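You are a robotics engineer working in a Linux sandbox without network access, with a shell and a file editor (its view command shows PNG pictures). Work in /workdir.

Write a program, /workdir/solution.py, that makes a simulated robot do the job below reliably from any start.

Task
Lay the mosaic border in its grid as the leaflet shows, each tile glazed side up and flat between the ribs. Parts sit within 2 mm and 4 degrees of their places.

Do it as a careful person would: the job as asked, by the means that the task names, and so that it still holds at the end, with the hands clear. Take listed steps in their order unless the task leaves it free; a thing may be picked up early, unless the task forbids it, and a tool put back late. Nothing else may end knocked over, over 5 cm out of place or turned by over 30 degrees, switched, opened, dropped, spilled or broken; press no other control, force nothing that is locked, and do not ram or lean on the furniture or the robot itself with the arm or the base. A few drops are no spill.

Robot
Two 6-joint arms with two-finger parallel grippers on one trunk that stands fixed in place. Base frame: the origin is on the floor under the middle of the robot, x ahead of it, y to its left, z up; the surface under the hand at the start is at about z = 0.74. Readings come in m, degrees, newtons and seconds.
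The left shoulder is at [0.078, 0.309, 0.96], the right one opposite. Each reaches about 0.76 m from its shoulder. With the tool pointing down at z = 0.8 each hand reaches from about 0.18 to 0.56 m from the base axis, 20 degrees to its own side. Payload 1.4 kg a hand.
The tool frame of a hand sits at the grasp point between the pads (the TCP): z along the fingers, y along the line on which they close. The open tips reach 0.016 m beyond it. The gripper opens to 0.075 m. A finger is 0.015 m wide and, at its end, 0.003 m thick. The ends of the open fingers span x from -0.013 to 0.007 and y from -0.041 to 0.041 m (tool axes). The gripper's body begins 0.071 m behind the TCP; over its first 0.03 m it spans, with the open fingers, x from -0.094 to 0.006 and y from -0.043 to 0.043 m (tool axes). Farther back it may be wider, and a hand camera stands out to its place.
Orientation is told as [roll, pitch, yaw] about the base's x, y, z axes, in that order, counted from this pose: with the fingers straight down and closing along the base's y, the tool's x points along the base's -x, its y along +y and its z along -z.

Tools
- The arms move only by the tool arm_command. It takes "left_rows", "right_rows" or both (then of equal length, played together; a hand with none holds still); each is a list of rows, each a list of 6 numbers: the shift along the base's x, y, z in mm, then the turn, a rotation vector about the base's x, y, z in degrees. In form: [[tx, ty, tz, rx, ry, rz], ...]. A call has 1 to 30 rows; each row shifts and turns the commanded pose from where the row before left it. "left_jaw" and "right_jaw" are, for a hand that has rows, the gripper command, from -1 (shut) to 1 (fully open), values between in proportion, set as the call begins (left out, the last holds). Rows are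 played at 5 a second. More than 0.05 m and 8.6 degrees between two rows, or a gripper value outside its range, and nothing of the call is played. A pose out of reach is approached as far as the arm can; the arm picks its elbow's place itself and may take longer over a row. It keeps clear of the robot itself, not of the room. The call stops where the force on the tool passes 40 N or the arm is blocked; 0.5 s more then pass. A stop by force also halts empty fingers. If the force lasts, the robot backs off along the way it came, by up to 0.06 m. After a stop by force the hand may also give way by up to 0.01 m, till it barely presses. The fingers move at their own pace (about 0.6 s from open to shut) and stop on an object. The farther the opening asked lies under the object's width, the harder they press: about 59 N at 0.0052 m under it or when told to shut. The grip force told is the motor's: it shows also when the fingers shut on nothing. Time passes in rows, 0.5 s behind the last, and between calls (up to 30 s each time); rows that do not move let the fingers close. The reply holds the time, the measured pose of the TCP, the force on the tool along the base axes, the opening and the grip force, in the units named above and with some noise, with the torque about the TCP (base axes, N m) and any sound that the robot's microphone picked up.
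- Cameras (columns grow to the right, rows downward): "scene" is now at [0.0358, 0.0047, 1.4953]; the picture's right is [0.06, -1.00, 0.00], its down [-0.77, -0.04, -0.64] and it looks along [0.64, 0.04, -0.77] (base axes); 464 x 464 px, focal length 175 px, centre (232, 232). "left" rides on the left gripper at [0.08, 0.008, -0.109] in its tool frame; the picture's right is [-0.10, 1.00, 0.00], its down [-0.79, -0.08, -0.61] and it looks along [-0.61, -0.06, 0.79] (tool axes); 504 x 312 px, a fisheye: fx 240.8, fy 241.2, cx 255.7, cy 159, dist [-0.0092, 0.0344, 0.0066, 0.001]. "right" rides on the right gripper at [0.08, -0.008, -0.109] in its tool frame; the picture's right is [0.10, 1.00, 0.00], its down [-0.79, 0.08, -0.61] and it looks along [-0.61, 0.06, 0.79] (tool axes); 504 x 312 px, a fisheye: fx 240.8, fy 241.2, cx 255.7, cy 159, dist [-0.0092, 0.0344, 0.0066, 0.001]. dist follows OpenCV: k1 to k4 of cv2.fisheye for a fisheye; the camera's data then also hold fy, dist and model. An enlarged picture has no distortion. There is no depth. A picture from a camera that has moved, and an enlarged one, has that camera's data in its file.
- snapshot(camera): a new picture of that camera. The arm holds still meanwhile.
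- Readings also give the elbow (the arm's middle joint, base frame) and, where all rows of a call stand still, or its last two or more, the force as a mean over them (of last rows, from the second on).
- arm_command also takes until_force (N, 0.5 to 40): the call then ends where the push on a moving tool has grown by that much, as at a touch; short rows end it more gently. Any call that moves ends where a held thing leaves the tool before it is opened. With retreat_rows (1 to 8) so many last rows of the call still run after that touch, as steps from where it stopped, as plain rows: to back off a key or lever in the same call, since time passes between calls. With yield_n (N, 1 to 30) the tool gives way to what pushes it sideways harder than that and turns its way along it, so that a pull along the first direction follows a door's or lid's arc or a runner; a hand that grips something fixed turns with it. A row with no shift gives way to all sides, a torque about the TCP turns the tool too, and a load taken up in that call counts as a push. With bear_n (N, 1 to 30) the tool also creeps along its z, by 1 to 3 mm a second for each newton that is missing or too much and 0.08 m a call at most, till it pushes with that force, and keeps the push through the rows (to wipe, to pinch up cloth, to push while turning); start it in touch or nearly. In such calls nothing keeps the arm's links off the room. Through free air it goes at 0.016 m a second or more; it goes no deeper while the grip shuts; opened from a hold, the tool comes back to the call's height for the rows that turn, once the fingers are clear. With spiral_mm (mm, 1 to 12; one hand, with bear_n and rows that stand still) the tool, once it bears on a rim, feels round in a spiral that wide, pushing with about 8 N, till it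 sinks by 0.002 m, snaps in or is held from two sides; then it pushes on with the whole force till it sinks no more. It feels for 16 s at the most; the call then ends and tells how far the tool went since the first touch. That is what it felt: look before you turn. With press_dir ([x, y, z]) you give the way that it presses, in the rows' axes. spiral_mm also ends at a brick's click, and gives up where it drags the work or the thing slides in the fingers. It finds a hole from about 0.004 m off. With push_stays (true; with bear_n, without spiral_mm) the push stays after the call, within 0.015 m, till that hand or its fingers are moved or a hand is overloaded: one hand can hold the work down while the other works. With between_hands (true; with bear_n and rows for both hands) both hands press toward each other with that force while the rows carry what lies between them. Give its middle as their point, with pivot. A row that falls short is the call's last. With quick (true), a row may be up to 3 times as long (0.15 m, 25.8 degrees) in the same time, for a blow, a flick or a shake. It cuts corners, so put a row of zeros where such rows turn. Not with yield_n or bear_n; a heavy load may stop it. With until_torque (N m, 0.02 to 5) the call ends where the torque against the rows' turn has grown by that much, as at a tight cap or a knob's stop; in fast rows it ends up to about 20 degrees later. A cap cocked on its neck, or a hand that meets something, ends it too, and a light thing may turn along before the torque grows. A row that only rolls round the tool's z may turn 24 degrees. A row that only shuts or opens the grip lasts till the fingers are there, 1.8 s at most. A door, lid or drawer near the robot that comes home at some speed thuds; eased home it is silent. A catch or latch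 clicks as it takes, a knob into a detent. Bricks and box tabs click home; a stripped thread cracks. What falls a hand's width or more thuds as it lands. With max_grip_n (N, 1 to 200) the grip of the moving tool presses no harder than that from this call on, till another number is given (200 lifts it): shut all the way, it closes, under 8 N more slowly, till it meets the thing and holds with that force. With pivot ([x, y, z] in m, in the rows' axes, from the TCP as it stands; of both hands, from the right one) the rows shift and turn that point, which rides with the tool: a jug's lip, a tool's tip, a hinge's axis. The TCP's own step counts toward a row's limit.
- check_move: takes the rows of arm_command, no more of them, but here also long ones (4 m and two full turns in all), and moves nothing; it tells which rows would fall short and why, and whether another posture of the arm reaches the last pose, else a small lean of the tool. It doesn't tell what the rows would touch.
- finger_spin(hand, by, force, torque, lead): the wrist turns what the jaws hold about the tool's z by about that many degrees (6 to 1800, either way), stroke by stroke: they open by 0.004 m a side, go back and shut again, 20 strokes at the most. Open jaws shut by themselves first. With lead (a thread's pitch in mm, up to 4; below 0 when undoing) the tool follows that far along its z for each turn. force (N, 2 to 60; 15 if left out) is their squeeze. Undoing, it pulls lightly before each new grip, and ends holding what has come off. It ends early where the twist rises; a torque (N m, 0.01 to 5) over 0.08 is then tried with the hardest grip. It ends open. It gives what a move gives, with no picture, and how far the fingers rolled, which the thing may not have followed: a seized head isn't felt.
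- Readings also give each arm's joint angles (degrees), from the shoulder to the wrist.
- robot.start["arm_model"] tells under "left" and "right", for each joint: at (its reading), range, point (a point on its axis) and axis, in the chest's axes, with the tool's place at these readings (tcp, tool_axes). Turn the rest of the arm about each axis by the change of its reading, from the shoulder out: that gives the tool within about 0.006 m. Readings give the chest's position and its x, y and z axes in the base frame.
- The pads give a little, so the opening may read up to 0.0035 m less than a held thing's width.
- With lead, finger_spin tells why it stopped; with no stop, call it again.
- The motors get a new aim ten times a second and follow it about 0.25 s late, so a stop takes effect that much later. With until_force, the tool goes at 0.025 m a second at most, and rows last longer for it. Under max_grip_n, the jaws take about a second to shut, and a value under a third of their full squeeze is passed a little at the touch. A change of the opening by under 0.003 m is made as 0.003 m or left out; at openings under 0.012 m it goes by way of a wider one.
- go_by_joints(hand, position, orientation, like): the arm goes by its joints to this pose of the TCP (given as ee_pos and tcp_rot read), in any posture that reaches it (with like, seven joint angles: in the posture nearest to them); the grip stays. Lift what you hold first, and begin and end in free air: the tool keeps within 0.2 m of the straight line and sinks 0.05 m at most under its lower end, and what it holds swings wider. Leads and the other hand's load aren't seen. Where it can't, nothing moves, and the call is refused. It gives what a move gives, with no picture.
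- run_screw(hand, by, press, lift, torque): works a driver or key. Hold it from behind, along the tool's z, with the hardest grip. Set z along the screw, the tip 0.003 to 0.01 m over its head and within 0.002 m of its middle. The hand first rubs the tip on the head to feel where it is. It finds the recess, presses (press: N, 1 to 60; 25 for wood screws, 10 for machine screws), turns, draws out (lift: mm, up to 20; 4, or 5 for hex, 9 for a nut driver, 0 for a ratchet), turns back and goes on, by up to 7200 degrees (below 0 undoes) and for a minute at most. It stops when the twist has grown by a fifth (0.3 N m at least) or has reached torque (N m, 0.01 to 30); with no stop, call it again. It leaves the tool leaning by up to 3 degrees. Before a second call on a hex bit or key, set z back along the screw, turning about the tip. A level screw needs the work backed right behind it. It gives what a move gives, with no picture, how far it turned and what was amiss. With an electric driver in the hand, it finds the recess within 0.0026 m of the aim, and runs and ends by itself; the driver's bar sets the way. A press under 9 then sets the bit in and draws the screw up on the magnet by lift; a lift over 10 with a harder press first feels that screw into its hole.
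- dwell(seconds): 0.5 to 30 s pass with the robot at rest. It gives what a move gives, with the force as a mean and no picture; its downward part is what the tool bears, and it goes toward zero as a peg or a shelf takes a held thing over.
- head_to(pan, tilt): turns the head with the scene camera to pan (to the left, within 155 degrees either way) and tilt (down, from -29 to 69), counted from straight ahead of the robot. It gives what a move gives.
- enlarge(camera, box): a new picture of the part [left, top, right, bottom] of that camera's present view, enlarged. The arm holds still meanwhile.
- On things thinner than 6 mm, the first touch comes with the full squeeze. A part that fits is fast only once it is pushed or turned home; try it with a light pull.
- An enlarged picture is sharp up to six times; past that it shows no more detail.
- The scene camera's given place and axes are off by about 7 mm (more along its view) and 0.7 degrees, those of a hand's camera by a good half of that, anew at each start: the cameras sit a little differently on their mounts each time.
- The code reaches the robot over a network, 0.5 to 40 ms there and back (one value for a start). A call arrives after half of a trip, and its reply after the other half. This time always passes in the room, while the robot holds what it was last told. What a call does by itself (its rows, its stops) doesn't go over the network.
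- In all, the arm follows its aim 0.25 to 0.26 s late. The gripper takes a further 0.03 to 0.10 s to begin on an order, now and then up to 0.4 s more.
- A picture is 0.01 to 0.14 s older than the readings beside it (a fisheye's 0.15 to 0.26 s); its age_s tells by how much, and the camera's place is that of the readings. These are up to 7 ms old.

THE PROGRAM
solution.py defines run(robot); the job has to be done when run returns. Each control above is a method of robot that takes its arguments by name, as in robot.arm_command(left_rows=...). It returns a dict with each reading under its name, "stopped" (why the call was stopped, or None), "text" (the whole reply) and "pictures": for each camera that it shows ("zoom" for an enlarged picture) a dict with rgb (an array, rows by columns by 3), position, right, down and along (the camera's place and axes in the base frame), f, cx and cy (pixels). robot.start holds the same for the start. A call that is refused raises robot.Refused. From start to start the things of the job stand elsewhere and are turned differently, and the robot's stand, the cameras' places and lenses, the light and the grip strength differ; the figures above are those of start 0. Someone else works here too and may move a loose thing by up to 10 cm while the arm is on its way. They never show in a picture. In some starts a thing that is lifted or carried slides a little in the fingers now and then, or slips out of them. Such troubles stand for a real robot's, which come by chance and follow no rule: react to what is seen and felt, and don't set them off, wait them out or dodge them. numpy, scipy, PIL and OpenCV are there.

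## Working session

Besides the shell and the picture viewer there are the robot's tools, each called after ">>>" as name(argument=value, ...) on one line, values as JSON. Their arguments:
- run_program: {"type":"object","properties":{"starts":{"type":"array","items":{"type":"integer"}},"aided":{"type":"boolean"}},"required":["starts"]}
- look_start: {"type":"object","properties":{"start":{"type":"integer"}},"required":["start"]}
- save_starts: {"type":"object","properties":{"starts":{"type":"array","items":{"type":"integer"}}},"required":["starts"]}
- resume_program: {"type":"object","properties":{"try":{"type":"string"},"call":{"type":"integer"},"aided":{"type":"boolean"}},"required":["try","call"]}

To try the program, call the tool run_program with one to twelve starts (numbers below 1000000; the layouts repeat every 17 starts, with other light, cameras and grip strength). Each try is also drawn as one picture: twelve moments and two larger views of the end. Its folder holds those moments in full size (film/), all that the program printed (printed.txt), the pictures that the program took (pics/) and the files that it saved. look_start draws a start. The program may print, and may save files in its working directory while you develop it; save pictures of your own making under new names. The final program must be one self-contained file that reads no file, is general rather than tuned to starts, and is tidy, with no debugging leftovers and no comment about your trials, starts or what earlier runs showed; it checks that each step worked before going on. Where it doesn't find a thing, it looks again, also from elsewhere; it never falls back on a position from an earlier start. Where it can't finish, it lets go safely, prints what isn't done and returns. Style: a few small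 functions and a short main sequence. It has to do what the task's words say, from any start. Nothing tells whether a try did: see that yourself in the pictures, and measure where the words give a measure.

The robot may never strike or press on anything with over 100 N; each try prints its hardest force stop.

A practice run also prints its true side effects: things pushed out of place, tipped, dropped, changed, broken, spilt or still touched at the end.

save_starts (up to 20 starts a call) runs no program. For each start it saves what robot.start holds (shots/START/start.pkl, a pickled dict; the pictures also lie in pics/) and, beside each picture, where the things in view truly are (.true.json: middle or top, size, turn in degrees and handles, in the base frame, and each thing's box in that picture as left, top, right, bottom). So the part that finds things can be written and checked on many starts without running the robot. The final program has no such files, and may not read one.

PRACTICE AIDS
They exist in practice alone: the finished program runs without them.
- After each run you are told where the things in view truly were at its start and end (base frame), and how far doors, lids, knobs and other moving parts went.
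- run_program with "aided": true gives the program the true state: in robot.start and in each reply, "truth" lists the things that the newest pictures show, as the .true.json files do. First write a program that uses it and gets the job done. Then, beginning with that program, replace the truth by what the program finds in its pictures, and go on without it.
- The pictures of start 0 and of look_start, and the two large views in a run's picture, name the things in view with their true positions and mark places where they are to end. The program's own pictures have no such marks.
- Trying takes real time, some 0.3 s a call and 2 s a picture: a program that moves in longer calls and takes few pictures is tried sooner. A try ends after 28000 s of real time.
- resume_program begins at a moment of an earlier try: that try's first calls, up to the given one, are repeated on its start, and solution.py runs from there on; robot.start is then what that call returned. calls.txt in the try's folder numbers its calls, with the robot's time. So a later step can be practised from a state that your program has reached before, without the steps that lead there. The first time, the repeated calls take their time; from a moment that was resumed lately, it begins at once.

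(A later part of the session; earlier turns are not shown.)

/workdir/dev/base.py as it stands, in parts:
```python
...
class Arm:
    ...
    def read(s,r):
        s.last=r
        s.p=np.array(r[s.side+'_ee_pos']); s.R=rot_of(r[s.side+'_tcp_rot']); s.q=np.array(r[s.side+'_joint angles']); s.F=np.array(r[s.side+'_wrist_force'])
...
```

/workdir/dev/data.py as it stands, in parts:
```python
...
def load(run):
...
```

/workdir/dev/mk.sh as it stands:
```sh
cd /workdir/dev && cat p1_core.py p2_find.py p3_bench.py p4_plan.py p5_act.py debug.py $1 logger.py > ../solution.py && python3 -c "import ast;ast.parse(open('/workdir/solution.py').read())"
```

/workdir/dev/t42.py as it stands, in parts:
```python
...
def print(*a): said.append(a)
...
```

>>> run_program(starts=[1000,1001,1002,1003,1004,1005,1006,1007,1008,1009])

```text
start 1000: the program ran to its end; ended at 872 s after 533 calls; force stops 0; side effects: none; picture: runs/034_start1000/film.png
truly, at the start (base frame, m): mosaic grid middle [0.46, 0.08, 0.756], turned -90.0 degrees; square mosaic tile middle [0.515, -0.151, 0.754], turned 151.0 degrees; narrow mosaic tile middle [0.415, 0.402, 0.754], turned 81.0 degrees; square mosaic tile middle [0.601, -0.206, 0.754], turned 93.0 degrees; narrow mosaic tile middle [0.513, 0.32, 0.754], turned -144.0 degrees; square mosaic tile middle [0.588, -0.004, 0.754], turned -100.0 degrees; narrow mosaic tile middle [0.421, -0.224, 0.754], turned -87.0 degrees; square mosaic tile middle [0.505, -0.224, 0.754], turned -91.0 degrees; narrow mosaic tile middle [0.589, 0.302, 0.754], turned -90.0 degrees; square mosaic tile middle [0.505, 0.384, 0.754], turned -89.0 degrees; square mosaic tile middle [0.587, 0.18, 0.754], turned -94.0 degrees; narrow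 mosaic tile middle [0.421, -0.142, 0.754], turned -90.0 degrees; square mosaic tile middle [0.421, 0.302, 0.754], turned -92.0 degrees; narrow mosaic tile middle [0.587, 0.08, 0.754], turned -87.0 degrees; square mosaic tile middle [0.6, 0.397, 0.754], turned 62.0 degrees; square mosaic tile middle [0.589, -0.142, 0.754], turned -89.0 degrees
truly, at the end (base frame, m): mosaic grid middle [0.46, 0.08, 0.756], turned -90.0 degrees; square mosaic tile middle [0.438, 0.08, 0.764], turned -179.0 degrees; narrow mosaic tile middle [0.489, 0.169, 0.764], turned 90.0 degrees; square mosaic tile middle [0.438, 0.208, 0.764], turned 90.0 degrees; narrow mosaic tile middle [0.489, 0.093, 0.764], turned -90.0 degrees; square mosaic tile middle [0.438, 0.003, 0.764], turned -90.0 degrees; narrow mosaic tile middle [0.489, 0.017, 0.764], turned -90.0 degrees; square mosaic tile middle [0.489, -0.022, 0.764], turned -90.0 degrees; narrow mosaic tile middle [0.489, -0.06, 0.764], turned -90.0 degrees; square mosaic tile middle [0.489, 0.131, 0.764], turned -90.0 degrees; square mosaic tile middle [0.438, 0.156, 0.764], turned -90.0 degrees; narrow mosaic tile middle [0.437, 0.118, 0.764], turned -90.0 degrees; square mosaic tile middle [0.489, 0.207, 0.764], turned -90.0 degrees; narrow mosaic tile middle [0.438, 0.041, 0.764], turned -90.0 degrees; square mosaic tile middle [0.489, 0.055, 0.764], turned 90.0 degrees; square mosaic tile middle [0.438, -0.048, 0.764], turned -90.0 degrees
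The border is laid.

start 1001: the program ran to its end; ended at 883 s after 542 calls; force stops 0; side effects: none; picture: runs/034_start1001/film.png
truly, at the start (base frame, m): mosaic grid middle [0.46, -0.07, 0.756], turned -90.0 degrees; square mosaic tile middle [0.505, -0.292, 0.754], turned -89.0 degrees; narrow mosaic tile middle [0.421, 0.234, 0.754], turned -92.0 degrees; square mosaic tile middle [0.589, -0.374, 0.754], turned -91.0 degrees; narrow mosaic tile middle [0.51, 0.171, 0.754], turned -114.0 degrees; square mosaic tile middle [0.587, -0.17, 0.754], turned -87.0 degrees; narrow mosaic tile middle [0.441, -0.381, 0.754], turned -163.0 degrees; square mosaic tile middle [0.505, -0.374, 0.754], turned -91.0 degrees; narrow mosaic tile middle [0.589, 0.152, 0.754], turned -90.0 degrees; square mosaic tile middle [0.505, 0.234, 0.754], turned -89.0 degrees; square mosaic tile middle [0.573, 0.019, 0.754], turned 61.0 degrees; narrow mosaic tile middle [0.421, -0.292, 0.754], turned -90.0 degrees; square mosaic tile middle [0.421, 0.152, 0.754], turned -92.0 degrees; narrow mosaic tile middle [0.581, -0.055, 0.754], turned 32.0 degrees; square mosaic tile middle [0.589, 0.234, 0.754], turned -93.0 degrees; square mosaic tile middle [0.589, -0.292, 0.754], turned -89.0 degrees
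truly, at the end (base frame, m): mosaic grid middle [0.46, -0.07, 0.756], turned -90.0 degrees; square mosaic tile middle [0.437, -0.07, 0.764], turned -90.0 degrees; narrow mosaic tile middle [0.488, 0.019, 0.764], turned -90.0 degrees; square mosaic tile middle [0.438, 0.057, 0.764], turned -91.0 degrees; narrow mosaic tile middle [0.489, -0.057, 0.764], turned -90.0 degrees; square mosaic tile middle [0.489, -0.096, 0.764], turned -90.0 degrees; narrow mosaic tile middle [0.489, -0.134, 0.764], turned -90.0 degrees; square mosaic tile middle [0.489, -0.172, 0.764], turned -90.0 degrees; narrow mosaic tile middle [0.488, -0.21, 0.764], turned -90.0 degrees; square mosaic tile middle [0.489, -0.02, 0.764], turned -90.0 degrees; square mosaic tile middle [0.438, 0.007, 0.764], turned 90.0 degrees; narrow mosaic tile middle [0.438, -0.032, 0.764], turned -90.0 degrees; square mosaic tile middle [0.489, 0.058, 0.764], turned -90.0 degrees; narrow mosaic tile middle [0.438, -0.109, 0.764], turned -90.0 degrees; square mosaic tile middle [0.438, -0.146, 0.764], turned -90.0 degrees; square mosaic tile middle [0.438, -0.197, 0.764], turned -90.0 degrees
The border is laid.

start 1002: the program ran to its end; ended at 913 s after 562 calls; force stops 0; side effects: none; picture: runs/034_start1002/film.png
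truly, at the start (base frame, m): mosaic grid middle [0.462, 0.024, 0.756], turned -88.0 degrees; square mosaic tile middle [0.514, -0.196, 0.754], turned -87.0 degrees; narrow mosaic tile middle [0.413, 0.327, 0.754], turned -90.0 degrees; square mosaic tile middle [0.601, -0.276, 0.754], turned -89.0 degrees; narrow mosaic tile middle [0.495, 0.264, 0.754], turned 19.0 degrees; square mosaic tile middle [0.592, -0.072, 0.754], turned -85.0 degrees; narrow mosaic tile middle [0.433, -0.281, 0.754], turned -85.0 degrees; square mosaic tile middle [0.517, -0.278, 0.754], turned -89.0 degrees; narrow mosaic tile middle [0.579, 0.26, 0.754], turned 8.0 degrees; square mosaic tile middle [0.497, 0.329, 0.754], turned -87.0 degrees; square mosaic tile middle [0.586, 0.128, 0.754], turned -92.0 degrees; narrow mosaic tile middle [0.449, -0.191, 0.754], turned 122.0 degrees; square mosaic tile middle [0.416, 0.245, 0.754], turned -90.0 degrees; narrow mosaic tile middle [0.589, 0.028, 0.754], turned -85.0 degrees; square mosaic tile middle [0.59, 0.348, 0.754], turned -87.0 degrees; square mosaic tile middle [0.598, -0.194, 0.754], turned -87.0 degrees
truly, at the end (base frame, m): mosaic grid middle [0.462, 0.024, 0.756], turned -88.0 degrees; square mosaic tile middle [0.44, 0.023, 0.764], turned -88.0 degrees; narrow mosaic tile middle [0.488, 0.114, 0.764], turned -88.0 degrees; square mosaic tile middle [0.436, 0.151, 0.764], turned -88.0 degrees; narrow mosaic tile middle [0.491, 0.037, 0.764], turned 92.0 degrees; square mosaic tile middle [0.492, -0.001, 0.764], turned -88.0 degrees; narrow mosaic tile middle [0.493, -0.039, 0.764], turned -88.0 degrees; square mosaic tile middle [0.494, -0.077, 0.764], turned -88.0 degrees; narrow mosaic tile middle [0.495, -0.115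, 0.764], turned -88.0 degrees; square mosaic tile middle [0.489, 0.076, 0.764], turned -88.0 degrees; square mosaic tile middle [0.437, 0.099, 0.764], turned -88.0 degrees; narrow mosaic tile middle [0.439, 0.062, 0.764], turned 92.0 degrees; square mosaic tile middle [0.487, 0.152, 0.764], turned -88.0 degrees; narrow mosaic tile middle [0.441, -0.015, 0.764], turned -88.0 degrees; square mosaic tile middle [0.442, -0.053, 0.764], turned -88.0 degrees; square mosaic tile middle [0.444, -0.104, 0.764], turned -88.0 degrees
Cell 4: a tile is not where it was
The border is laid.

start 1003: the program ran to its end; ended at 842 s after 524 calls; force stops 0; side effects: none; picture: runs/034_start1003/film.png
truly, at the start (base frame, m): mosaic grid middle [0.46, -0.02, 0.756], turned -90.0 degrees; square mosaic tile middle [0.505, -0.242, 0.754], turned -89.0 degrees; narrow mosaic tile middle [0.421, 0.284, 0.754], turned -92.0 degrees; square mosaic tile middle [0.598, -0.317, 0.754], turned -50.0 degrees; narrow mosaic tile middle [0.505, 0.202, 0.754], turned -86.0 degrees; square mosaic tile middle [0.587, -0.12, 0.754], turned -87.0 degrees; narrow mosaic tile middle [0.421, -0.324, 0.754], turned -87.0 degrees; square mosaic tile middle [0.505, -0.324, 0.754], turned -91.0 degrees; narrow mosaic tile middle [0.589, 0.202, 0.754], turned -90.0 degrees; square mosaic tile middle [0.505, 0.284, 0.754], turned -89.0 degrees; square mosaic tile middle [0.569, 0.089, 0.754], turned 17.0 degrees; narrow mosaic tile middle [0.437, -0.24, 0.754], turned -75.0 degrees; square mosaic tile middle [0.421, 0.202, 0.754], turned -92.0 degrees; narrow mosaic tile middle [0.587, -0.02, 0.754], turned -87.0 degrees; square mosaic tile middle [0.589, 0.284, 0.754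], turned -93.0 degrees; square mosaic tile middle [0.589, -0.242, 0.754], turned -89.0 degrees
truly, at the end (base frame, m): mosaic grid middle [0.46, -0.02, 0.756], turned -90.0 degrees; square mosaic tile middle [0.438, -0.02, 0.764], turned -90.0 degrees; narrow mosaic tile middle [0.489, 0.069, 0.764], turned -90.0 degrees; square mosaic tile middle [0.438, 0.108, 0.764], turned -90.0 degrees; narrow mosaic tile middle [0.489, -0.007, 0.764], turned -90.0 degrees; square mosaic tile middle [0.489, -0.045, 0.764], turned -90.0 degrees; narrow mosaic tile middle [0.489, -0.084, 0.764], turned -90.0 degrees; square mosaic tile middle [0.489, -0.122, 0.764], turned -90.0 degrees; narrow mosaic tile middle [0.489, -0.16, 0.764], turned -90.0 degrees; square mosaic tile middle [0.489, 0.031, 0.764], turned -90.0 degrees; square mosaic tile middle [0.438, 0.057, 0.764], turned 0.0 degrees; narrow mosaic tile middle [0.438, 0.018, 0.764], turned -90.0 degrees; square mosaic tile middle [0.489, 0.108, 0.764], turned -90.0 degrees; narrow mosaic tile middle [0.438, -0.058, 0.764], turned -90.0 degrees; square mosaic tile middle [0.438, -0.096, 0.764], turned -90.0 degrees; square mosaic tile middle [0.438, -0.147, 0.764], turned -90.0 degrees
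The border is laid.

start 1004: the program ran to its end; ended at 1128 s after 704 calls; force stops 0; side effects: none; picture: runs/034_start1004/film.png
truly, at the start (base frame, m): mosaic grid middle [0.46, -0.02, 0.756], turned -90.0 degrees; square mosaic tile middle [0.505, -0.242, 0.754], turned -89.0 degrees; narrow mosaic tile middle [0.439, 0.266, 0.754], turned -165.0 degrees; square mosaic tile middle [0.589, -0.324, 0.754], turned -91.0 degrees; narrow mosaic tile middle [0.505, 0.202, 0.754], turned -86.0 degrees; square mosaic tile middle [0.587, -0.12, 0.754], turned -87.0 degrees; narrow mosaic tile middle [0.421, -0.324, 0.754], turned -87.0 degrees; square mosaic tile middle [0.505, -0.324, 0.754], turned -91.0 degrees; narrow mosaic tile middle [0.589, 0.202, 0.754], turned -90.0 degrees; square mosaic tile middle [0.507, 0.27, 0.754], turned -39.0 degrees; square mosaic tile middle [0.587, 0.08, 0.754], turned -94.0 degrees; narrow mosaic tile middle [0.421, -0.242, 0.754], turned -90.0 degrees; square mosaic tile middle [0.435, 0.186, 0.754], turned 173.0 degrees; narrow mosaic tile middle [0.587, -0.02, 0.754], turned -87.0 degrees; square mosaic tile middle [0.589, 0.284, 0.754], turned -93.0 degrees; square mosaic tile middle [0.582, -0.254, 0.754], turned 70.0 degrees
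truly, at the end (base frame, m): mosaic grid middle [0.46, -0.02, 0.756], turned -90.0 degrees; square mosaic tile middle [0.438, -0.02, 0.764], turned -90.0 degrees; narrow mosaic tile middle [0.489, 0.069, 0.764], turned -90.0 degrees; square mosaic tile middle [0.438, 0.108, 0.764], turned -90.0 degrees; narrow mosaic tile middle [0.488, -0.007, 0.764], turned -90.0 degrees; square mosaic tile middle [0.489, -0.046, 0.764], turned -90.0 degrees; narrow mosaic tile middle [0.489, -0.084, 0.764], turned -90.0 degrees; square mosaic tile middle [0.489, -0.122, 0.764], turned -90.0 degrees; narrow mosaic tile middle [0.489, -0.16, 0.764], turned -90.0 degrees; square mosaic tile middle [0.489, 0.031, 0.764], turned 0.0 degrees; square mosaic tile middle [0.438, 0.057, 0.764], turned -90.0 degrees; narrow mosaic tile middle [0.438, 0.018, 0.764], turned -90.0 degrees; square mosaic tile middle [0.489, 0.108, 0.764], turned 180.0 degrees; narrow mosaic tile middle [0.438, -0.058, 0.764], turned -90.0 degrees; square mosaic tile middle [0.438, -0.096, 0.764], turned -90.0 degrees; square mosaic tile middle [0.438, -0.148, 0.764], turned 90.0 degrees
Cell 2: the tile slid in the fingers
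Cell 2: the tile slid in the fingers
Cell 2: the tile slid in the fingers
Cell 3: the tile slid in the fingers
Cell 5: a tile is not where it was
Cell 10: stopped in row 6 (left hand): the held thing left the tool; the commanded pose is now the measured one
The border is laid.

start 1005: the program ran to its end; ended at 825 s after 507 calls; force stops 0; side effects: none; picture: runs/034_start1005/film.png
truly, at the start (base frame, m): mosaic grid middle [0.46, -0.02, 0.756], turned -90.0 degrees; square mosaic tile middle [0.505, -0.242, 0.754], turned -89.0 degrees; narrow mosaic tile middle [0.421, 0.284, 0.754], turned -92.0 degrees; square mosaic tile middle [0.589, -0.324, 0.754], turned -91.0 degrees; narrow mosaic tile middle [0.505, 0.202, 0.754], turned -86.0 degrees; square mosaic tile middle [0.587, -0.12, 0.754], turned -87.0 degrees; narrow mosaic tile middle [0.421, -0.324, 0.754], turned -87.0 degrees; square mosaic tile middle [0.524, -0.314, 0.754], turned 172.0 degrees; narrow mosaic tile middle [0.589, 0.202, 0.754], turned -90.0 degrees; square mosaic tile middle [0.505, 0.284, 0.754], turned -89.0 degrees; square mosaic tile middle [0.587, 0.08, 0.754], turned -94.0 degrees; narrow mosaic tile middle [0.404, -0.232, 0.754], turned 57.0 degrees; square mosaic tile middle [0.421, 0.202, 0.754], turned -92.0 degrees; narrow mosaic tile middle [0.577, -0.04, 0.754], turned 13.0 degrees; square mosaic tile middle [0.589, 0.284, 0.754], turned -93.0 degrees; square mosaic tile middle [0.589, -0.242, 0.754], turned -89.0 degrees
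truly, at the end (base frame, m): mosaic grid middle [0.46, -0.02, 0.756], turned -90.0 degrees; square mosaic tile middle [0.438, -0.02, 0.764], turned -90.0 degrees; narrow mosaic tile middle [0.489, 0.07, 0.764], turned -90.0 degrees; square mosaic tile middle [0.438, 0.108, 0.764], turned -90.0 degrees; narrow mosaic tile middle [0.489, -0.008, 0.764], turned -90.0 degrees; square mosaic tile middle [0.489, -0.046, 0.764], turned -90.0 degrees; narrow mosaic tile middle [0.489, -0.084, 0.764], turned -90.0 degrees; square mosaic tile middle [0.489, -0.122, 0.764], turned 180.0 degrees; narrow mosaic tile middle [0.489, -0.16, 0.764], turned -90.0 degrees; square mosaic tile middle [0.489, 0.031, 0.764], turned -90.0 degrees; square mosaic tile middle [0.438, 0.057, 0.764], turned -90.0 degrees; narrow mosaic tile middle [0.438, 0.019, 0.764], turned 90.0 degrees; square mosaic tile middle [0.489, 0.108, 0.764], turned -90.0 degrees; narrow mosaic tile middle [0.438, -0.058, 0.764], turned -90.0 degrees; square mosaic tile middle [0.438, -0.097, 0.764], turned -90.0 degrees; square mosaic tile middle [0.438, -0.147, 0.764], turned -90.0 degrees
Cell 10: a tile is not where it was
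The border is laid.

start 1006: the program ran to its end; ended at 1058 s after 632 calls; force stops 1, the hardest at 40 N; side effects: none; picture: runs/034_start1006/film.png
truly, at the start (base frame, m): mosaic grid middle [0.46, 0.08, 0.756], turned -90.0 degrees; square mosaic tile middle [0.505, -0.142, 0.754], turned -89.0 degrees; narrow mosaic tile middle [0.445, 0.389, 0.754], turned -69.0 degrees; square mosaic tile middle [0.589, -0.224, 0.754], turned -91.0 degrees; narrow mosaic tile middle [0.505, 0.302, 0.754], turned -86.0 degrees; square mosaic tile middle [0.587, -0.02, 0.754], turned -87.0 degrees; narrow mosaic tile middle [0.421, -0.224, 0.754], turned -87.0 degrees; square mosaic tile middle [0.505, -0.224, 0.754], turned -91.0 degrees; narrow mosaic tile middle [0.589, 0.302, 0.754], turned -90.0 degrees; square mosaic tile middle [0.518, 0.373, 0.754], turned 105.0 degrees; square mosaic tile middle [0.587, 0.18, 0.754], turned -94.0 degrees; narrow mosaic tile middle [0.421, -0.142, 0.754], turned -90.0 degrees; square mosaic tile middle [0.421, 0.302, 0.754], turned -92.0 degrees; narrow mosaic tile middle [0.587, 0.08, 0.754], turned -87.0 degrees; square mosaic tile middle [0.589, 0.384, 0.754], turned -93.0 degrees; square mosaic tile middle [0.589, -0.142, 0.754], turned -89.0 degrees
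truly, at the end (base frame, m): mosaic grid middle [0.46, 0.08, 0.756], turned -90.0 degrees; square mosaic tile middle [0.438, 0.08, 0.764], turned -90.0 degrees; narrow mosaic tile middle [0.488, 0.169, 0.764], turned -90.0 degrees; square mosaic tile middle [0.438, 0.207, 0.764], turned -90.0 degrees; narrow mosaic tile middle [0.489, 0.093, 0.764], turned -90.0 degrees; square mosaic tile middle [0.438, 0.004, 0.764], turned -90.0 degrees; narrow mosaic tile middle [0.489, 0.016, 0.764], turned -90.0 degrees; square mosaic tile middle [0.489, -0.022, 0.764], turned -90.0 degrees; narrow mosaic tile middle [0.489, -0.06, 0.764], turned -90.0 degrees; square mosaic tile middle [0.489, 0.131, 0.764], turned 90.0 degrees; square mosaic tile middle [0.438, 0.156, 0.764], turned -90.0 degrees; narrow mosaic tile middle [0.438, 0.118, 0.764], turned -90.0 degrees; square mosaic tile middle [0.489, 0.208, 0.764], turned -90.0 degrees; narrow mosaic tile middle [0.438, 0.041, 0.764], turned -90.0 degrees; square mosaic tile middle [0.488, 0.054, 0.764], turned -90.0 degrees; square mosaic tile middle [0.438, -0.048, 0.764], turned -90.0 degrees
Cell 8: stopped in row 1 (left hand): the force on the tool passed its limit at 40 N (the readings are from after the stop); the commanded pose is now the measured one
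Cell 14: the tile slid in the fingers
Cell 14: stopped in row 5 (right hand): the held thing left the tool; the commanded pose is now the measured one
The border is laid.

start 1007: the program ran to its end; ended at 1043 s after 633 calls; force stops 0; side effects: none; picture: runs/034_start1007/film.png
truly, at the start (base frame, m): mosaic grid middle [0.464, 0.124, 0.756], turned -92.0 degrees; square mosaic tile middle [0.501, -0.099, 0.754], turned -91.0 degrees; narrow mosaic tile middle [0.435, 0.429, 0.754], turned -94.0 degrees; square mosaic tile middle [0.582, -0.184, 0.754], turned -92.0 degrees; narrow mosaic tile middle [0.516, 0.345, 0.754], turned -88.0 degrees; square mosaic tile middle [0.587, 0.02, 0.754], turned -89.0 degrees; narrow mosaic tile middle [0.414, -0.178, 0.754], turned -89.0 degrees; square mosaic tile middle [0.498, -0.181, 0.754], turned -93.0 degrees; narrow mosaic tile middle [0.61, 0.351, 0.754], turned 121.0 degrees; square mosaic tile middle [0.519, 0.427, 0.754], turned -91.0 degrees; square mosaic tile middle [0.594, 0.22, 0.754], turned -95.0 degrees; narrow mosaic tile middle [0.43, -0.094, 0.754], turned -44.0 degrees; square mosaic tile middle [0.432, 0.347, 0.754], turned -94.0 degrees; narrow mosaic tile middle [0.591, 0.12, 0.754], turned -89.0 degrees; square mosaic tile middle [0.603, 0.424, 0.754], turned -95.0 degrees; square mosaic tile middle [0.585, -0.102, 0.754], turned -90.0 degrees
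truly, at the end (base frame, m): mosaic grid middle [0.464, 0.124, 0.756], turned -92.0 degrees; square mosaic tile middle [0.441, 0.125, 0.764], turned -92.0 degrees; narrow mosaic tile middle [0.495, 0.213, 0.764], turned -92.0 degrees; square mosaic tile middle [0.445, 0.253, 0.764], turned -92.0 degrees; narrow mosaic tile middle [0.493, 0.136, 0.764], turned -92.0 degrees; square mosaic tile middle [0.439, 0.048, 0.764], turned -92.0 degrees; narrow mosaic tile middle [0.49, 0.06, 0.764], turned -92.0 degrees; square mosaic tile middle [0.489, 0.021, 0.764], turned -91.0 degrees; narrow mosaic tile middle [0.487, -0.017, 0.764], turned 88.0 degrees; square mosaic tile middle [0.494, 0.174, 0.764], turned -92.0 degrees; square mosaic tile middle [0.444, 0.201, 0.764], turned -92.0 degrees; narrow mosaic tile middle [0.443, 0.163, 0.764], turned 88.0 degrees; square mosaic tile middle [0.497, 0.251, 0.764], turned -92.0 degrees; narrow mosaic tile middle [0.44, 0.087, 0.764], turned -92.0 degrees; square mosaic tile middle [0.492, 0.098, 0.764], turned -92.0 degrees; square mosaic tile middle [0.437, -0.002, 0.764], turned -92.0 degrees
Cell 1: a tile is not where it was
The border is laid.

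start 1008: the program ran to its end; ended at 866 s after 539 calls; force stops 0; side effects: none; picture: runs/034_start1008/film.png
truly, at the start (base frame, m): mosaic grid middle [0.46, -0.02, 0.756], turned -90.0 degrees; square mosaic tile middle [0.505, -0.242, 0.754], turned -89.0 degrees; narrow mosaic tile middle [0.401, 0.267, 0.754], turned 30.0 degrees; square mosaic tile middle [0.589, -0.324, 0.754], turned -91.0 degrees; narrow mosaic tile middle [0.505, 0.202, 0.754], turned -86.0 degrees; square mosaic tile middle [0.587, -0.12, 0.754], turned -87.0 degrees; narrow mosaic tile middle [0.403, -0.342, 0.754], turned 0.0 degrees; square mosaic tile middle [0.505, -0.324, 0.754], turned -91.0 degrees; narrow mosaic tile middle [0.589, 0.202, 0.754], turned -90.0 degrees; square mosaic tile middle [0.505, 0.284, 0.754], turned -89.0 degrees; square mosaic tile middle [0.587, 0.08, 0.754], turned -94.0 degrees; narrow mosaic tile middle [0.421, -0.242, 0.754], turned -90.0 degrees; square mosaic tile middle [0.421, 0.202, 0.754], turned -92.0 degrees; narrow mosaic tile middle [0.569, -0.028, 0.754], turned 9.0 degrees; square mosaic tile middle [0.589, 0.284, 0.754], turned -93.0 degrees; square mosaic tile middle [0.589, -0.242, 0.754], turned -89.0 degrees
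truly, at the end (base frame, m): mosaic grid middle [0.46, -0.02, 0.756], turned -90.0 degrees; square mosaic tile middle [0.438, -0.021, 0.764], turned -90.0 degrees; narrow mosaic tile middle [0.488, 0.069, 0.764], turned 90.0 degrees; square mosaic tile middle [0.438, 0.108, 0.764], turned -90.0 degrees; narrow mosaic tile middle [0.489, -0.007, 0.764], turned -90.0 degrees; square mosaic tile middle [0.489, -0.045, 0.764], turned -90.0 degrees; narrow mosaic tile middle [0.489, -0.083, 0.764], turned -90.0 degrees; square mosaic tile middle [0.489, -0.122, 0.764], turned -90.0 degrees; narrow mosaic tile middle [0.489, -0.16, 0.764], turned -90.0 degrees; square mosaic tile middle [0.489, 0.031, 0.764], turned -90.0 degrees; square mosaic tile middle [0.438, 0.056, 0.764], turned -90.0 degrees; narrow mosaic tile middle [0.438, 0.018, 0.764], turned -90.0 degrees; square mosaic tile middle [0.489, 0.107, 0.764], turned -90.0 degrees; narrow mosaic tile middle [0.438, -0.058, 0.764], turned -90.0 degrees; square mosaic tile middle [0.438, -0.096, 0.764], turned -90.0 degrees; square mosaic tile middle [0.438, -0.147, 0.764], turned -90.0 degrees
The border is laid.

start 1009: the program ran to its end; ended at 813 s after 501 calls; force stops 0; side effects: none; picture: runs/034_start1009/film.png
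truly, at the start (base frame, m): mosaic grid middle [0.46, 0.03, 0.756], turned -90.0 degrees; square mosaic tile middle [0.505, -0.192, 0.754], turned -89.0 degrees; narrow mosaic tile middle [0.421, 0.334, 0.754], turned -92.0 degrees; square mosaic tile middle [0.589, -0.274, 0.754], turned -91.0 degrees; narrow mosaic tile middle [0.496, 0.235, 0.754], turned -169.0 degrees; square mosaic tile middle [0.587, -0.07, 0.754], turned -87.0 degrees; narrow mosaic tile middle [0.421, -0.274, 0.754], turned -87.0 degrees; square mosaic tile middle [0.505, -0.274, 0.754], turned -91.0 degrees; narrow mosaic tile middle [0.589, 0.252, 0.754], turned -90.0 degrees; square mosaic tile middle [0.493, 0.351, 0.754], turned 109.0 degrees; square mosaic tile middle [0.574, 0.131, 0.754], turned 0.0 degrees; narrow mosaic tile middle [0.41, -0.202, 0.754], turned 6.0 degrees; square mosaic tile middle [0.421, 0.252, 0.754], turned -92.0 degrees; narrow mosaic tile middle [0.587, 0.03, 0.754], turned -87.0 degrees; square mosaic tile middle [0.589, 0.334, 0.754], turned -93.0 degrees; square mosaic tile middle [0.589, -0.192, 0.754], turned -89.0 degrees
truly, at the end (base frame, m): mosaic grid middle [0.46, 0.03, 0.756], turned -90.0 degrees; square mosaic tile middle [0.438, 0.03, 0.764], turned -91.0 degrees; narrow mosaic tile middle [0.489, 0.119, 0.764], turned -90.0 degrees; square mosaic tile middle [0.438, 0.157, 0.764], turned -90.0 degrees; narrow mosaic tile middle [0.489, 0.043, 0.764], turned -90.0 degrees; square mosaic tile middle [0.489, 0.004, 0.764], turned -90.0 degrees; narrow mosaic tile middle [0.489, -0.034, 0.764], turned -90.0 degrees; square mosaic tile middle [0.489, -0.072, 0.764], turned -90.0 degrees; narrow mosaic tile middle [0.489, -0.111,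 0.764], turned -90.0 degrees; square mosaic tile middle [0.489, 0.081, 0.764], turned 90.0 degrees; square mosaic tile middle [0.438, 0.107, 0.764], turned 0.0 degrees; narrow mosaic tile middle [0.438, 0.068, 0.764], turned 90.0 degrees; square mosaic tile middle [0.489, 0.157, 0.764], turned -90.0 degrees; narrow mosaic tile middle [0.438, -0.008, 0.764], turned -90.0 degrees; square mosaic tile middle [0.437, -0.046, 0.764], turned -90.0 degrees; square mosaic tile middle [0.438, -0.097, 0.764], turned -90.0 degrees
The border is laid.
```

```bash
cd /workdir; cat > dev/fin.py <<'E'
import sys,glob,numpy as np,cv2
ims=[]
for d in sorted(glob.glob(sys.argv[1])):
    z=sorted(glob.glob(d+'/pics/*_zoom.png'),key=lambda f:int(f.split('/')[-1].split('_')[0]))[-2:]
    im=np.hstack([cv2.resize(cv2.imread(f)[:330],None,fx=.55,fy=.55,interpolation=cv2.INTER_AREA) for f in z])
    cv2.putText(im,d[-4:],(5,15),0,.5,(0,255,255));ims.append(im)
while len(ims)%3: ims.append(ims[0]*0)
cv2.imwrite('/workdir/pics/m.png',np.vstack([np.hstack(ims[i:i+3]) for i in range(0,len(ims),3)]))
E
python3 dev/fin.py '/workdir/runs/034*'; head -3 runs/034_start1006/calls.txt | cut -c1-250; grep -n -i -B14 -A3 "force\|stop" runs/034_start1006/calls.txt | cut -c1-220 | head -50; ls runs/034_start1006 runs/034_start1006/pics | head -20
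```

```text
1 1.1 s arm_command
2 4.3 s arm_command
3 6.0 s arm_command
runs/034_start1006:
calls.txt
film
film.png
pics
printed.txt
solution.py

runs/034_start1006/pics:
000_left.json
000_left.png
000_right.json
000_right.png
000_scene.json
000_scene.png
005_zoom.json
005_zoom.png
007_zoom.json
007_zoom.png
010_zoom.json
```

View /workdir/pics/m.png

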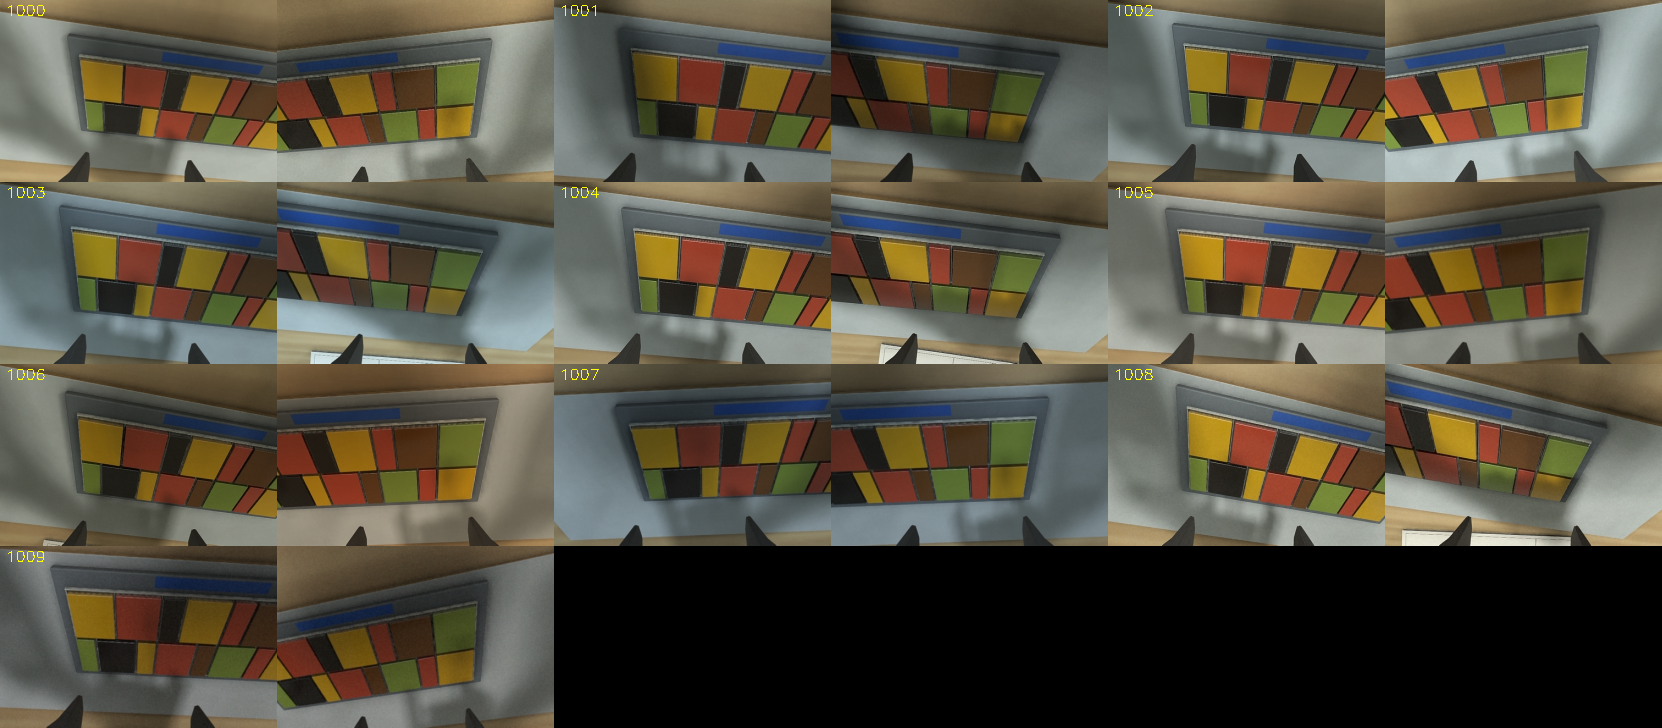

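```bash
cd /workdir; cp solution.py dev/old/final_v28.py; mkdir -p dev/old/v28; cp dev/p?_*.py dev/old/v28/; bash dev/mk.sh
```

```text
(no output)
```

>>> run_program(starts=[1006,1004], aided=true)

```text
start 1006: the program ran to its end; ended at 896 s after 552 calls; force stops 0; side effects: none; picture: runs/035_start1006/film.png
truly, at the start (base frame, m): mosaic grid middle [0.46, 0.08, 0.756], turned -90.0 degrees; square mosaic tile middle [0.505, -0.142, 0.754], turned -89.0 degrees; narrow mosaic tile middle [0.445, 0.389, 0.754], turned -69.0 degrees; square mosaic tile middle [0.589, -0.224, 0.754], turned -91.0 degrees; narrow mosaic tile middle [0.505, 0.302, 0.754], turned -86.0 degrees; square mosaic tile middle [0.587, -0.02, 0.754], turned -87.0 degrees; narrow mosaic tile middle [0.421, -0.224, 0.754], turned -87.0 degrees; square mosaic tile middle [0.505, -0.224, 0.754], turned -91.0 degrees; narrow mosaic tile middle [0.589, 0.302, 0.754], turned -90.0 degrees; square mosaic tile middle [0.518, 0.373, 0.754], turned 105.0 degrees; square mosaic tile middle [0.587, 0.18, 0.754], turned -94.0 degrees; narrow mosaic tile middle [0.421, -0.142, 0.754], turned -90.0 degrees; square mosaic tile middle [0.421, 0.302, 0.754], turned -92.0 degrees; narrow mosaic tile middle [0.587, 0.08, 0.754], turned -87.0 degrees; square mosaic tile middle [0.589, 0.384, 0.754], turned -93.0 degrees; square mosaic tile middle [0.589, -0.142, 0.754], turned -89.0 degrees
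truly, at the end (base frame, m): mosaic grid middle [0.46, 0.08, 0.756], turned -90.0 degrees; square mosaic tile middle [0.438, 0.08, 0.764], turned -90.0 degrees; narrow mosaic tile middle [0.489, 0.169, 0.764], turned -89.0 degrees; square mosaic tile middle [0.438, 0.207, 0.764], turned -90.0 degrees; narrow mosaic tile middle [0.489, 0.093, 0.764], turned -90.0 degrees; square mosaic tile middle [0.438, 0.003, 0.764], turned -90.0 degrees; narrow mosaic tile middle [0.488, 0.016, 0.764], turned -90.0 degrees; square mosaic tile middle [0.489, -0.022, 0.764], turned -90.0 degrees; narrow mosaic tile middle [0.489, -0.06, 0.764], turned -90.0 degrees; square mosaic tile middle [0.489, 0.131, 0.764], turned 90.0 degrees; square mosaic tile middle [0.438, 0.156, 0.764], turned -90.0 degrees; narrow mosaic tile middle [0.438, 0.119, 0.764], turned -90.0 degrees; square mosaic tile middle [0.489, 0.208, 0.764], turned -90.0 degrees; narrow mosaic tile middle [0.438, 0.041, 0.764], turned -90.0 degrees; square mosaic tile middle [0.489, 0.054, 0.764], turned -90.0 degrees; square mosaic tile middle [0.437, -0.047, 0.764], turned -90.0 degrees
LEAFLET True
TILES 15 Counter()
The border is laid.

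start 1004: the program ran to its end; ended at 972 s after 600 calls; force stops 0; side effects: none; picture: runs/035_start1004/film.png
truly, at the start (base frame, m): mosaic grid middle [0.46, -0.02, 0.756], turned -90.0 degrees; square mosaic tile middle [0.505, -0.242, 0.754], turned -89.0 degrees; narrow mosaic tile middle [0.439, 0.266, 0.754], turned -165.0 degrees; square mosaic tile middle [0.589, -0.324, 0.754], turned -91.0 degrees; narrow mosaic tile middle [0.505, 0.202, 0.754], turned -86.0 degrees; square mosaic tile middle [0.587, -0.12, 0.754], turned -87.0 degrees; narrow mosaic tile middle [0.421, -0.324, 0.754], turned -87.0 degrees; square mosaic tile middle [0.505, -0.324, 0.754], turned -91.0 degrees; narrow mosaic tile middle [0.589, 0.202, 0.754], turned -90.0 degrees; square mosaic tile middle [0.507, 0.27, 0.754], turned -39.0 degrees; square mosaic tile middle [0.587, 0.08, 0.754], turned -94.0 degrees; narrow mosaic tile middle [0.421, -0.242, 0.754], turned -90.0 degrees; square mosaic tile middle [0.435, 0.186, 0.754], turned 173.0 degrees; narrow mosaic tile middle [0.587, -0.02, 0.754], turned -87.0 degrees; square mosaic tile middle [0.589, 0.284, 0.754], turned -93.0 degrees; square mosaic tile middle [0.582, -0.254, 0.754], turned 70.0 degrees
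truly, at the end (base frame, m): mosaic grid middle [0.46, -0.02, 0.756], turned -90.0 degrees; square mosaic tile middle [0.438, -0.02, 0.764], turned -90.0 degrees; narrow mosaic tile middle [0.489, 0.069, 0.764], turned -91.0 degrees; square mosaic tile middle [0.438, 0.108, 0.764], turned -90.0 degrees; narrow mosaic tile middle [0.489, -0.007, 0.764], turned -90.0 degrees; square mosaic tile middle [0.489, -0.045, 0.764], turned -90.0 degrees; narrow mosaic tile middle [0.489, -0.084, 0.764], turned -90.0 degrees; square mosaic tile middle [0.489, -0.122, 0.764], turned -90.0 degrees; narrow mosaic tile middle [0.489, -0.16, 0.764], turned -90.0 degrees; square mosaic tile middle [0.489, 0.031, 0.764], turned 0.0 degrees; square mosaic tile middle [0.438, 0.057, 0.764], turned -90.0 degrees; narrow mosaic tile middle [0.438, 0.018, 0.764], turned -90.0 degrees; square mosaic tile middle [0.489, 0.108, 0.764], turned 180.0 degrees; narrow mosaic tile middle [0.438, -0.059, 0.764], turned -90.0 degrees; square mosaic tile middle [0.438, -0.096, 0.764], turned -90.0 degrees; square mosaic tile middle [0.438, -0.148, 0.764], turned 90.0 degrees
LEAFLET True
TILES 15 Counter()
The border is laid.
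```

```bash
cd /workdir; cp dev/old/final_v28.py solution.py; awk '/PLAN 7/,/LAID 7/' runs/035_start1006/debug.txt | cut -c1-150; python3 - <<'E'
import glob,json,numpy as np
d='/workdir/runs/034_start1006'
calls=[l.split() for l in open(d+'/calls.txt')]
for f in sorted(glob.glob(d+'/pics/*_zoom.json')):
    n=int(f.split('/')[-1].split('_')[0])
    if 235<n<335:
        j=json.load(open(f));print(n,calls[n-1][1],np.round(j['position'],3),np.round(j['along'],2),round(j['f']))
E
```

```text
236 PLAN 7 ('narrow', 'green') table left [584.73 312.95 749.06  -0.66 -24.99  -3.  ] -5.0
242    tile [ 2.   -0.33  0.02 -0.03  0.26  0.36] 0.95 tips 26.0 green
242    steer 20 [ 2.53 -2.05 -2.98  0.31  0.47  0.53]
244    tile [-0.19 -0.46  0.1  -0.04  0.33 -0.74] 0.84 tips 3.0 
244    steer 0 [-0.43 -0.34  0.05 -0.24  0.03 -0.76]
245    touch 3.8058681506301126 5.5
246    touch 8.057930369660516 8.4
247    width 21.5 height -12.0
248    tile [ 1.5  -0.14 -0.    0.    0.   -0.19] 0.88 tips -0.0 
251    touch -1.3983731043413172 0.2
252    touch -1.396292264703834 0.6
253    touch 3.205017982541744 5.6
254    touch 10.004751066466701 14.4
254    table -19.5
255 PLAN 7 ('narrow', 'green') direct right [322.66  65.49 740.    -0.03 -10.    -0.37]
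261    tile [-2.75 -0.75  0.75  0.02 -0.09 -0.32] 0.98 tips 23.2 green
261    steer 20 [-1.51 -2.14 -0.24 -0.21 -0.4  -0.32]
263    tile [-0.56 -0.15  1.36  0.02  0.14 -0.3 ] 0.97 tips 2.5 green
263    steer 0 [-0.82  0.14  0.54  0.29  0.05 -0.46]
264    touch 5.548398707942852 6.9
265    width 21.5 height -19.0
266    tile [ 1.02  0.06  0.   -0.   -0.   -0.1 ] 0.94 tips -0.0 green
270    held [ 0.18  0.13  0.    0.   -0.    0.03] 0.91 0.14
270    grid [ 0.69 -2.43  0.44  0.13  0.09 -0.19] 0.99
270    steer 10 [-0.43  2.15 -1.2  -0.38 -0.27  0.32]
272    held [ 0.19 -0.36 -0.    0.    0.    0.14] 0.76 0.38
272    grid [ 0.76 -2.02  0.2   0.16  0.15 -0.11] 0.95
272    steer 0 [ 1.64 -0.89  1.44 -0.09 -0.03 -0.16]
274    held [ 0.19  0.38  0.    0.    0.   -0.  ] 0.88 0.36
274    grid [ 0.59 -2.05  0.18  0.14  0.14 -0.13] 0.95
274    steer 0 [-0.81 -0.5  -0.52  0.03  0.07 -0.02]
276    held [ 0.18 -0.12 -0.   -0.    0.    0.07] 0.86 0.14
276    grid [ 0.62 -2.29  0.25  0.18  0.16 -0.16] 0.99
276    steer 0 [-0.44  0.67 -0.57  0.08 -0.15  0.03]
278    held [ 0.18  0.15 -0.   -0.    0.    0.09] 0.86 0.14
278    grid [ 0.76 -2.07  0.38  0.19  0.09 -0.11] 0.94
278    steer 0 [ 0.51 -0.21 -0.53 -0.02  0.13 -0.04]
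283    grid [ 1.21 -1.37  1.6   0.02 -0.18 -0.07] 0.95
284 LAID 7 (0, 0) 0.99 0.62 ('truth', [0.489, -0.06, 0.764], -90.0, 0)
238 418.3 [0.336 0.105 0.854] [ 0.93 -0.04 -0.38] 370
239 419.6 [0.336 0.105 0.854] [ 0.93 -0.04 -0.38] 713
245 428.7 [0.475 0.404 0.856] [ 0.84 -0.17 -0.52] 548
247 432.2 [0.477 0.405 0.837] [ 0.84 -0.17 -0.52] 573
251 439.6 [0.477 0.404 0.832] [ 0.84 -0.16 -0.52] 577
256 446.4 [0.374 0.075 0.869] [ 0.84 -0.08 -0.54] 373
258 447.8 [0.376 0.073 0.859] [ 0.85 -0.07 -0.53] 373
260 452.1 [0.374 0.073 0.859] [ 0.84 -0.08 -0.53] 373
265 459.8 [0.338 0.068 0.856] [ 0.93 -0.05 -0.37] 370
266 461.2 [0.338 0.068 0.856] [ 0.93 -0.05 -0.37] 712
273 472.6 [ 0.301 -0.238  0.86 ] [ 0.87  0.13 -0.48] 559
275 476.1 [ 0.301 -0.238  0.842] [ 0.86  0.13 -0.48] 577
279 482.9 [ 0.302 -0.24   0.837] [ 0.86  0.13 -0.49] 581
283 488.7 [0.367 0.012 0.875] [ 0.85  0.09 -0.51] 377
286 490.7 [0.367 0.013 0.865] [ 0.86  0.09 -0.5 ] 377
288 497.1 [0.367 0.012 0.864] [ 0.86  0.1  -0.5 ] 377
290 501.9 [0.367 0.013 0.865] [ 0.86  0.09 -0.51] 377
295 510.4 [0.323 0.006 0.853] [ 0.96  0.13 -0.26] 369
296 511.7 [0.323 0.006 0.853] [ 0.96  0.13 -0.26] 717
301 520.7 [ 0.39  -0.231  0.87 ] [ 0.83  0.08 -0.55] 561
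304 524.2 [ 0.392 -0.232  0.851] [ 0.83  0.08 -0.56] 581
308 530.4 [ 0.392 -0.232  0.846] [ 0.82  0.07 -0.57] 582
312 536.6 [ 0.374 -0.026  0.882] [ 0.81  0.09 -0.58] 378
314 544.7 [ 0.375 -0.027  0.873] [ 0.81  0.09 -0.58] 378
316 548.8 [ 0.377 -0.025  0.876] [ 0.81  0.09 -0.58] 378
318 552.1 [ 0.374 -0.026  0.873] [ 0.81  0.09 -0.58] 378
321 555.2 [ 0.375 -0.028  0.873] [ 0.81  0.09 -0.58] 378
326 563.2 [ 0.322 -0.033  0.851] [ 0.96  0.13 -0.26] 369
327 565.7 [ 0.322 -0.033  0.851] [ 0.96  0.13 -0.26] 719
333 575.4 [0.473 0.317 0.858] [ 0.84 -0.11 -0.53] 548
```

```bash
cd /workdir; python3 - <<'E'
import glob,json,numpy as np,cv2
d='/workdir/runs/034_start1006'
calls=[l.split() for l in open(d+'/calls.txt')];ims=[]
for f in sorted(glob.glob(d+'/pics/*_zoom.json')):
    n=int(f.split('/')[-1].split('_')[0])
    if 330<n<372:
        j=json.load(open(f));print(n,calls[n-1][1],np.round(j['position'],4),np.round(j['along'],2),round(j['f']))
        im=cv2.imread(f[:-4]+'png');cv2.putText(im,str(n),(5,15),0,.5,(0,255,255));ims.append(im)
cv2.imwrite('/workdir/pics/m.png',np.vstack([np.hstack(ims[:3]),np.hstack(ims[3:6])]))
print([(c[0],c[1],c[3][:3]) for c in calls[330:360]])
E
python3 - <<'E'
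import re,glob,numpy as np,pickle
# touch-downs: first-step readings and the load before it
rows=[]
for f in sorted(glob.glob('/workdir/runs/0[23]*/debug.txt')):
    run=f.split('/')[-2]
    if run<'029': continue
    log=pickle.load(open(f.replace('debug.txt','log.pkl'),'rb'));seqs=[];last=-9
    for m in re.finditer(r"^(\d+) +touch (\S+) (\S+)",open(f).read(),re.M):
        c=int(m[1])
        if c!=last+1: seqs.append([])
        seqs[-1].append((c,float(m[2]),float(m[3])));last=c
    for s in seqs:
        c=s[0][0];side='left' if log[c][1].get('left_rows') else 'right';pre=next(l[2] for l in log[c-1::-1] if l[0]=='arm_command')
        rows.append((s[-1][2],pre[side+'_wrist_force'][2],len(s),run,c,[(round(a,1),b) for _,a,b in s]))
rows.sort(reverse=True);print(len(rows),np.percentile([r[0] for r in rows],[50,90,99]))
for r in rows[:14]: print(r)
E
```

```text
333 575.4 [0.4728 0.3167 0.8584] [ 0.84 -0.11 -0.53] 548
336 578.5 [0.474  0.3158 0.8373] [ 0.84 -0.1  -0.53] 575
340 582.7 [0.4754 0.3157 0.8325] [ 0.84 -0.1  -0.53] 577
360 622.0 [0.233  0.0337 0.8724] [ 0.75  0.14 -0.65] 561
362 624.6 [0.2323 0.0297 0.8741] [ 0.75  0.13 -0.65] 561
364 627.7 [0.2323 0.0297 0.8546] [ 0.75  0.13 -0.65] 579
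367 631.4 [0.233  0.0296 0.8507] [ 0.75  0.13 -0.65] 582
[('331', '572.2', 'arm'), ('332', '572.2', 'enl'), ('333', '575.4', 'arm'), ('334', '575.5', 'enl'), ('335', '577.2', 'arm'), ('336', '578.5', 'arm'), ('337', '580.6', 'arm'), ('338', '582.4', 'arm'), ('339', '582.4', 'enl'), ('340', '582.7', 'enl'), ('341', '584.7', 'arm'), ('342', '587.3', 'arm'), ('343', '588.8', 'arm'), ('344', '591.7', 'arm'), ('345', '591.8', 'enl'), ('346', '595.2', 'arm'), ('347', '595.3', 'enl'), ('348', '597.4', 'arm'), ('349', '598.7', 'arm'), ('350', '600.2', 'arm'), ('351', '600.3', 'enl'), ('352', '602.1', 'arm'), ('353', '605.9', 'arm'), ('354', '607.6', 'arm'), ('355', '608.9', 'arm'), ('356', '610.5', 'arm'), ('357', '612.4', 'arm'), ('358', '616.5', 'arm'), ('359', '620.5', 'arm'), ('360', '622.0', 'arm')]
868 [ 8.3   11.8   16.497]
(39.2, 29.1, 1, '033_start315', 695, [(9.2, 39.2)])
(37.3, 29.3, 1, '033_start315', 752, [(7.8, 37.3)])
(29.0, 22.0, 2, '031_start317', 1544, [(3.6, 27.0), (5.0, 29.0)])
(26.3, 19.4, 1, '030_start312', 465, [(9.3, 26.3)])
(24.1, 0.1, 5, '030_start314', 589, [(-2.2, -0.9), (-3.5, -0.4), (-1.8, 1.0), (4.3, 8.6), (14.1, 24.1)])
(20.6, 0.2, 4, '035_start1004', 339, [(-0.4, -0.4), (-0.5, -0.5), (3.5, 5.9), (13.0, 20.6)])
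(19.9, 11.1, 1, '033_start315', 758, [(8.4, 19.9)])
(17.4, -0.2, 3, '030_start314', 725, [(-0.1, 0.7), (2.6, 7.3), (9.9, 17.4)])
(17.1, 0.4, 2, '029_start311', 82, [(3.7, 5.3), (11.7, 17.1)])
(16.2, 0.5, 5, '030_start315', 1088, [(-1.1, 0.7), (-1.7, 0.1), (0.0, 1.3), (4.2, 6.1), (11.4, 16.2)])
(16.2, 0.4, 1, '033_start315', 849, [(11.2, 16.2)])
(15.9, 1.3, 6, '032_start321', 1047, [(-2.6, -0.3), (-1.8, 0.0), (-1.6, -0.1), (-1.8, -0.1), (3.1, 6.9), (9.8, 15.9)])
(15.6, 0.3, 3, '030_start314', 377, [(-0.8, 1.7), (4.3, 7.9), (9.6, 15.6)])
(15.5, 0.9, 2, '029_start303', 198, [(3.2, 4.9), (10.4, 15.5)])
```

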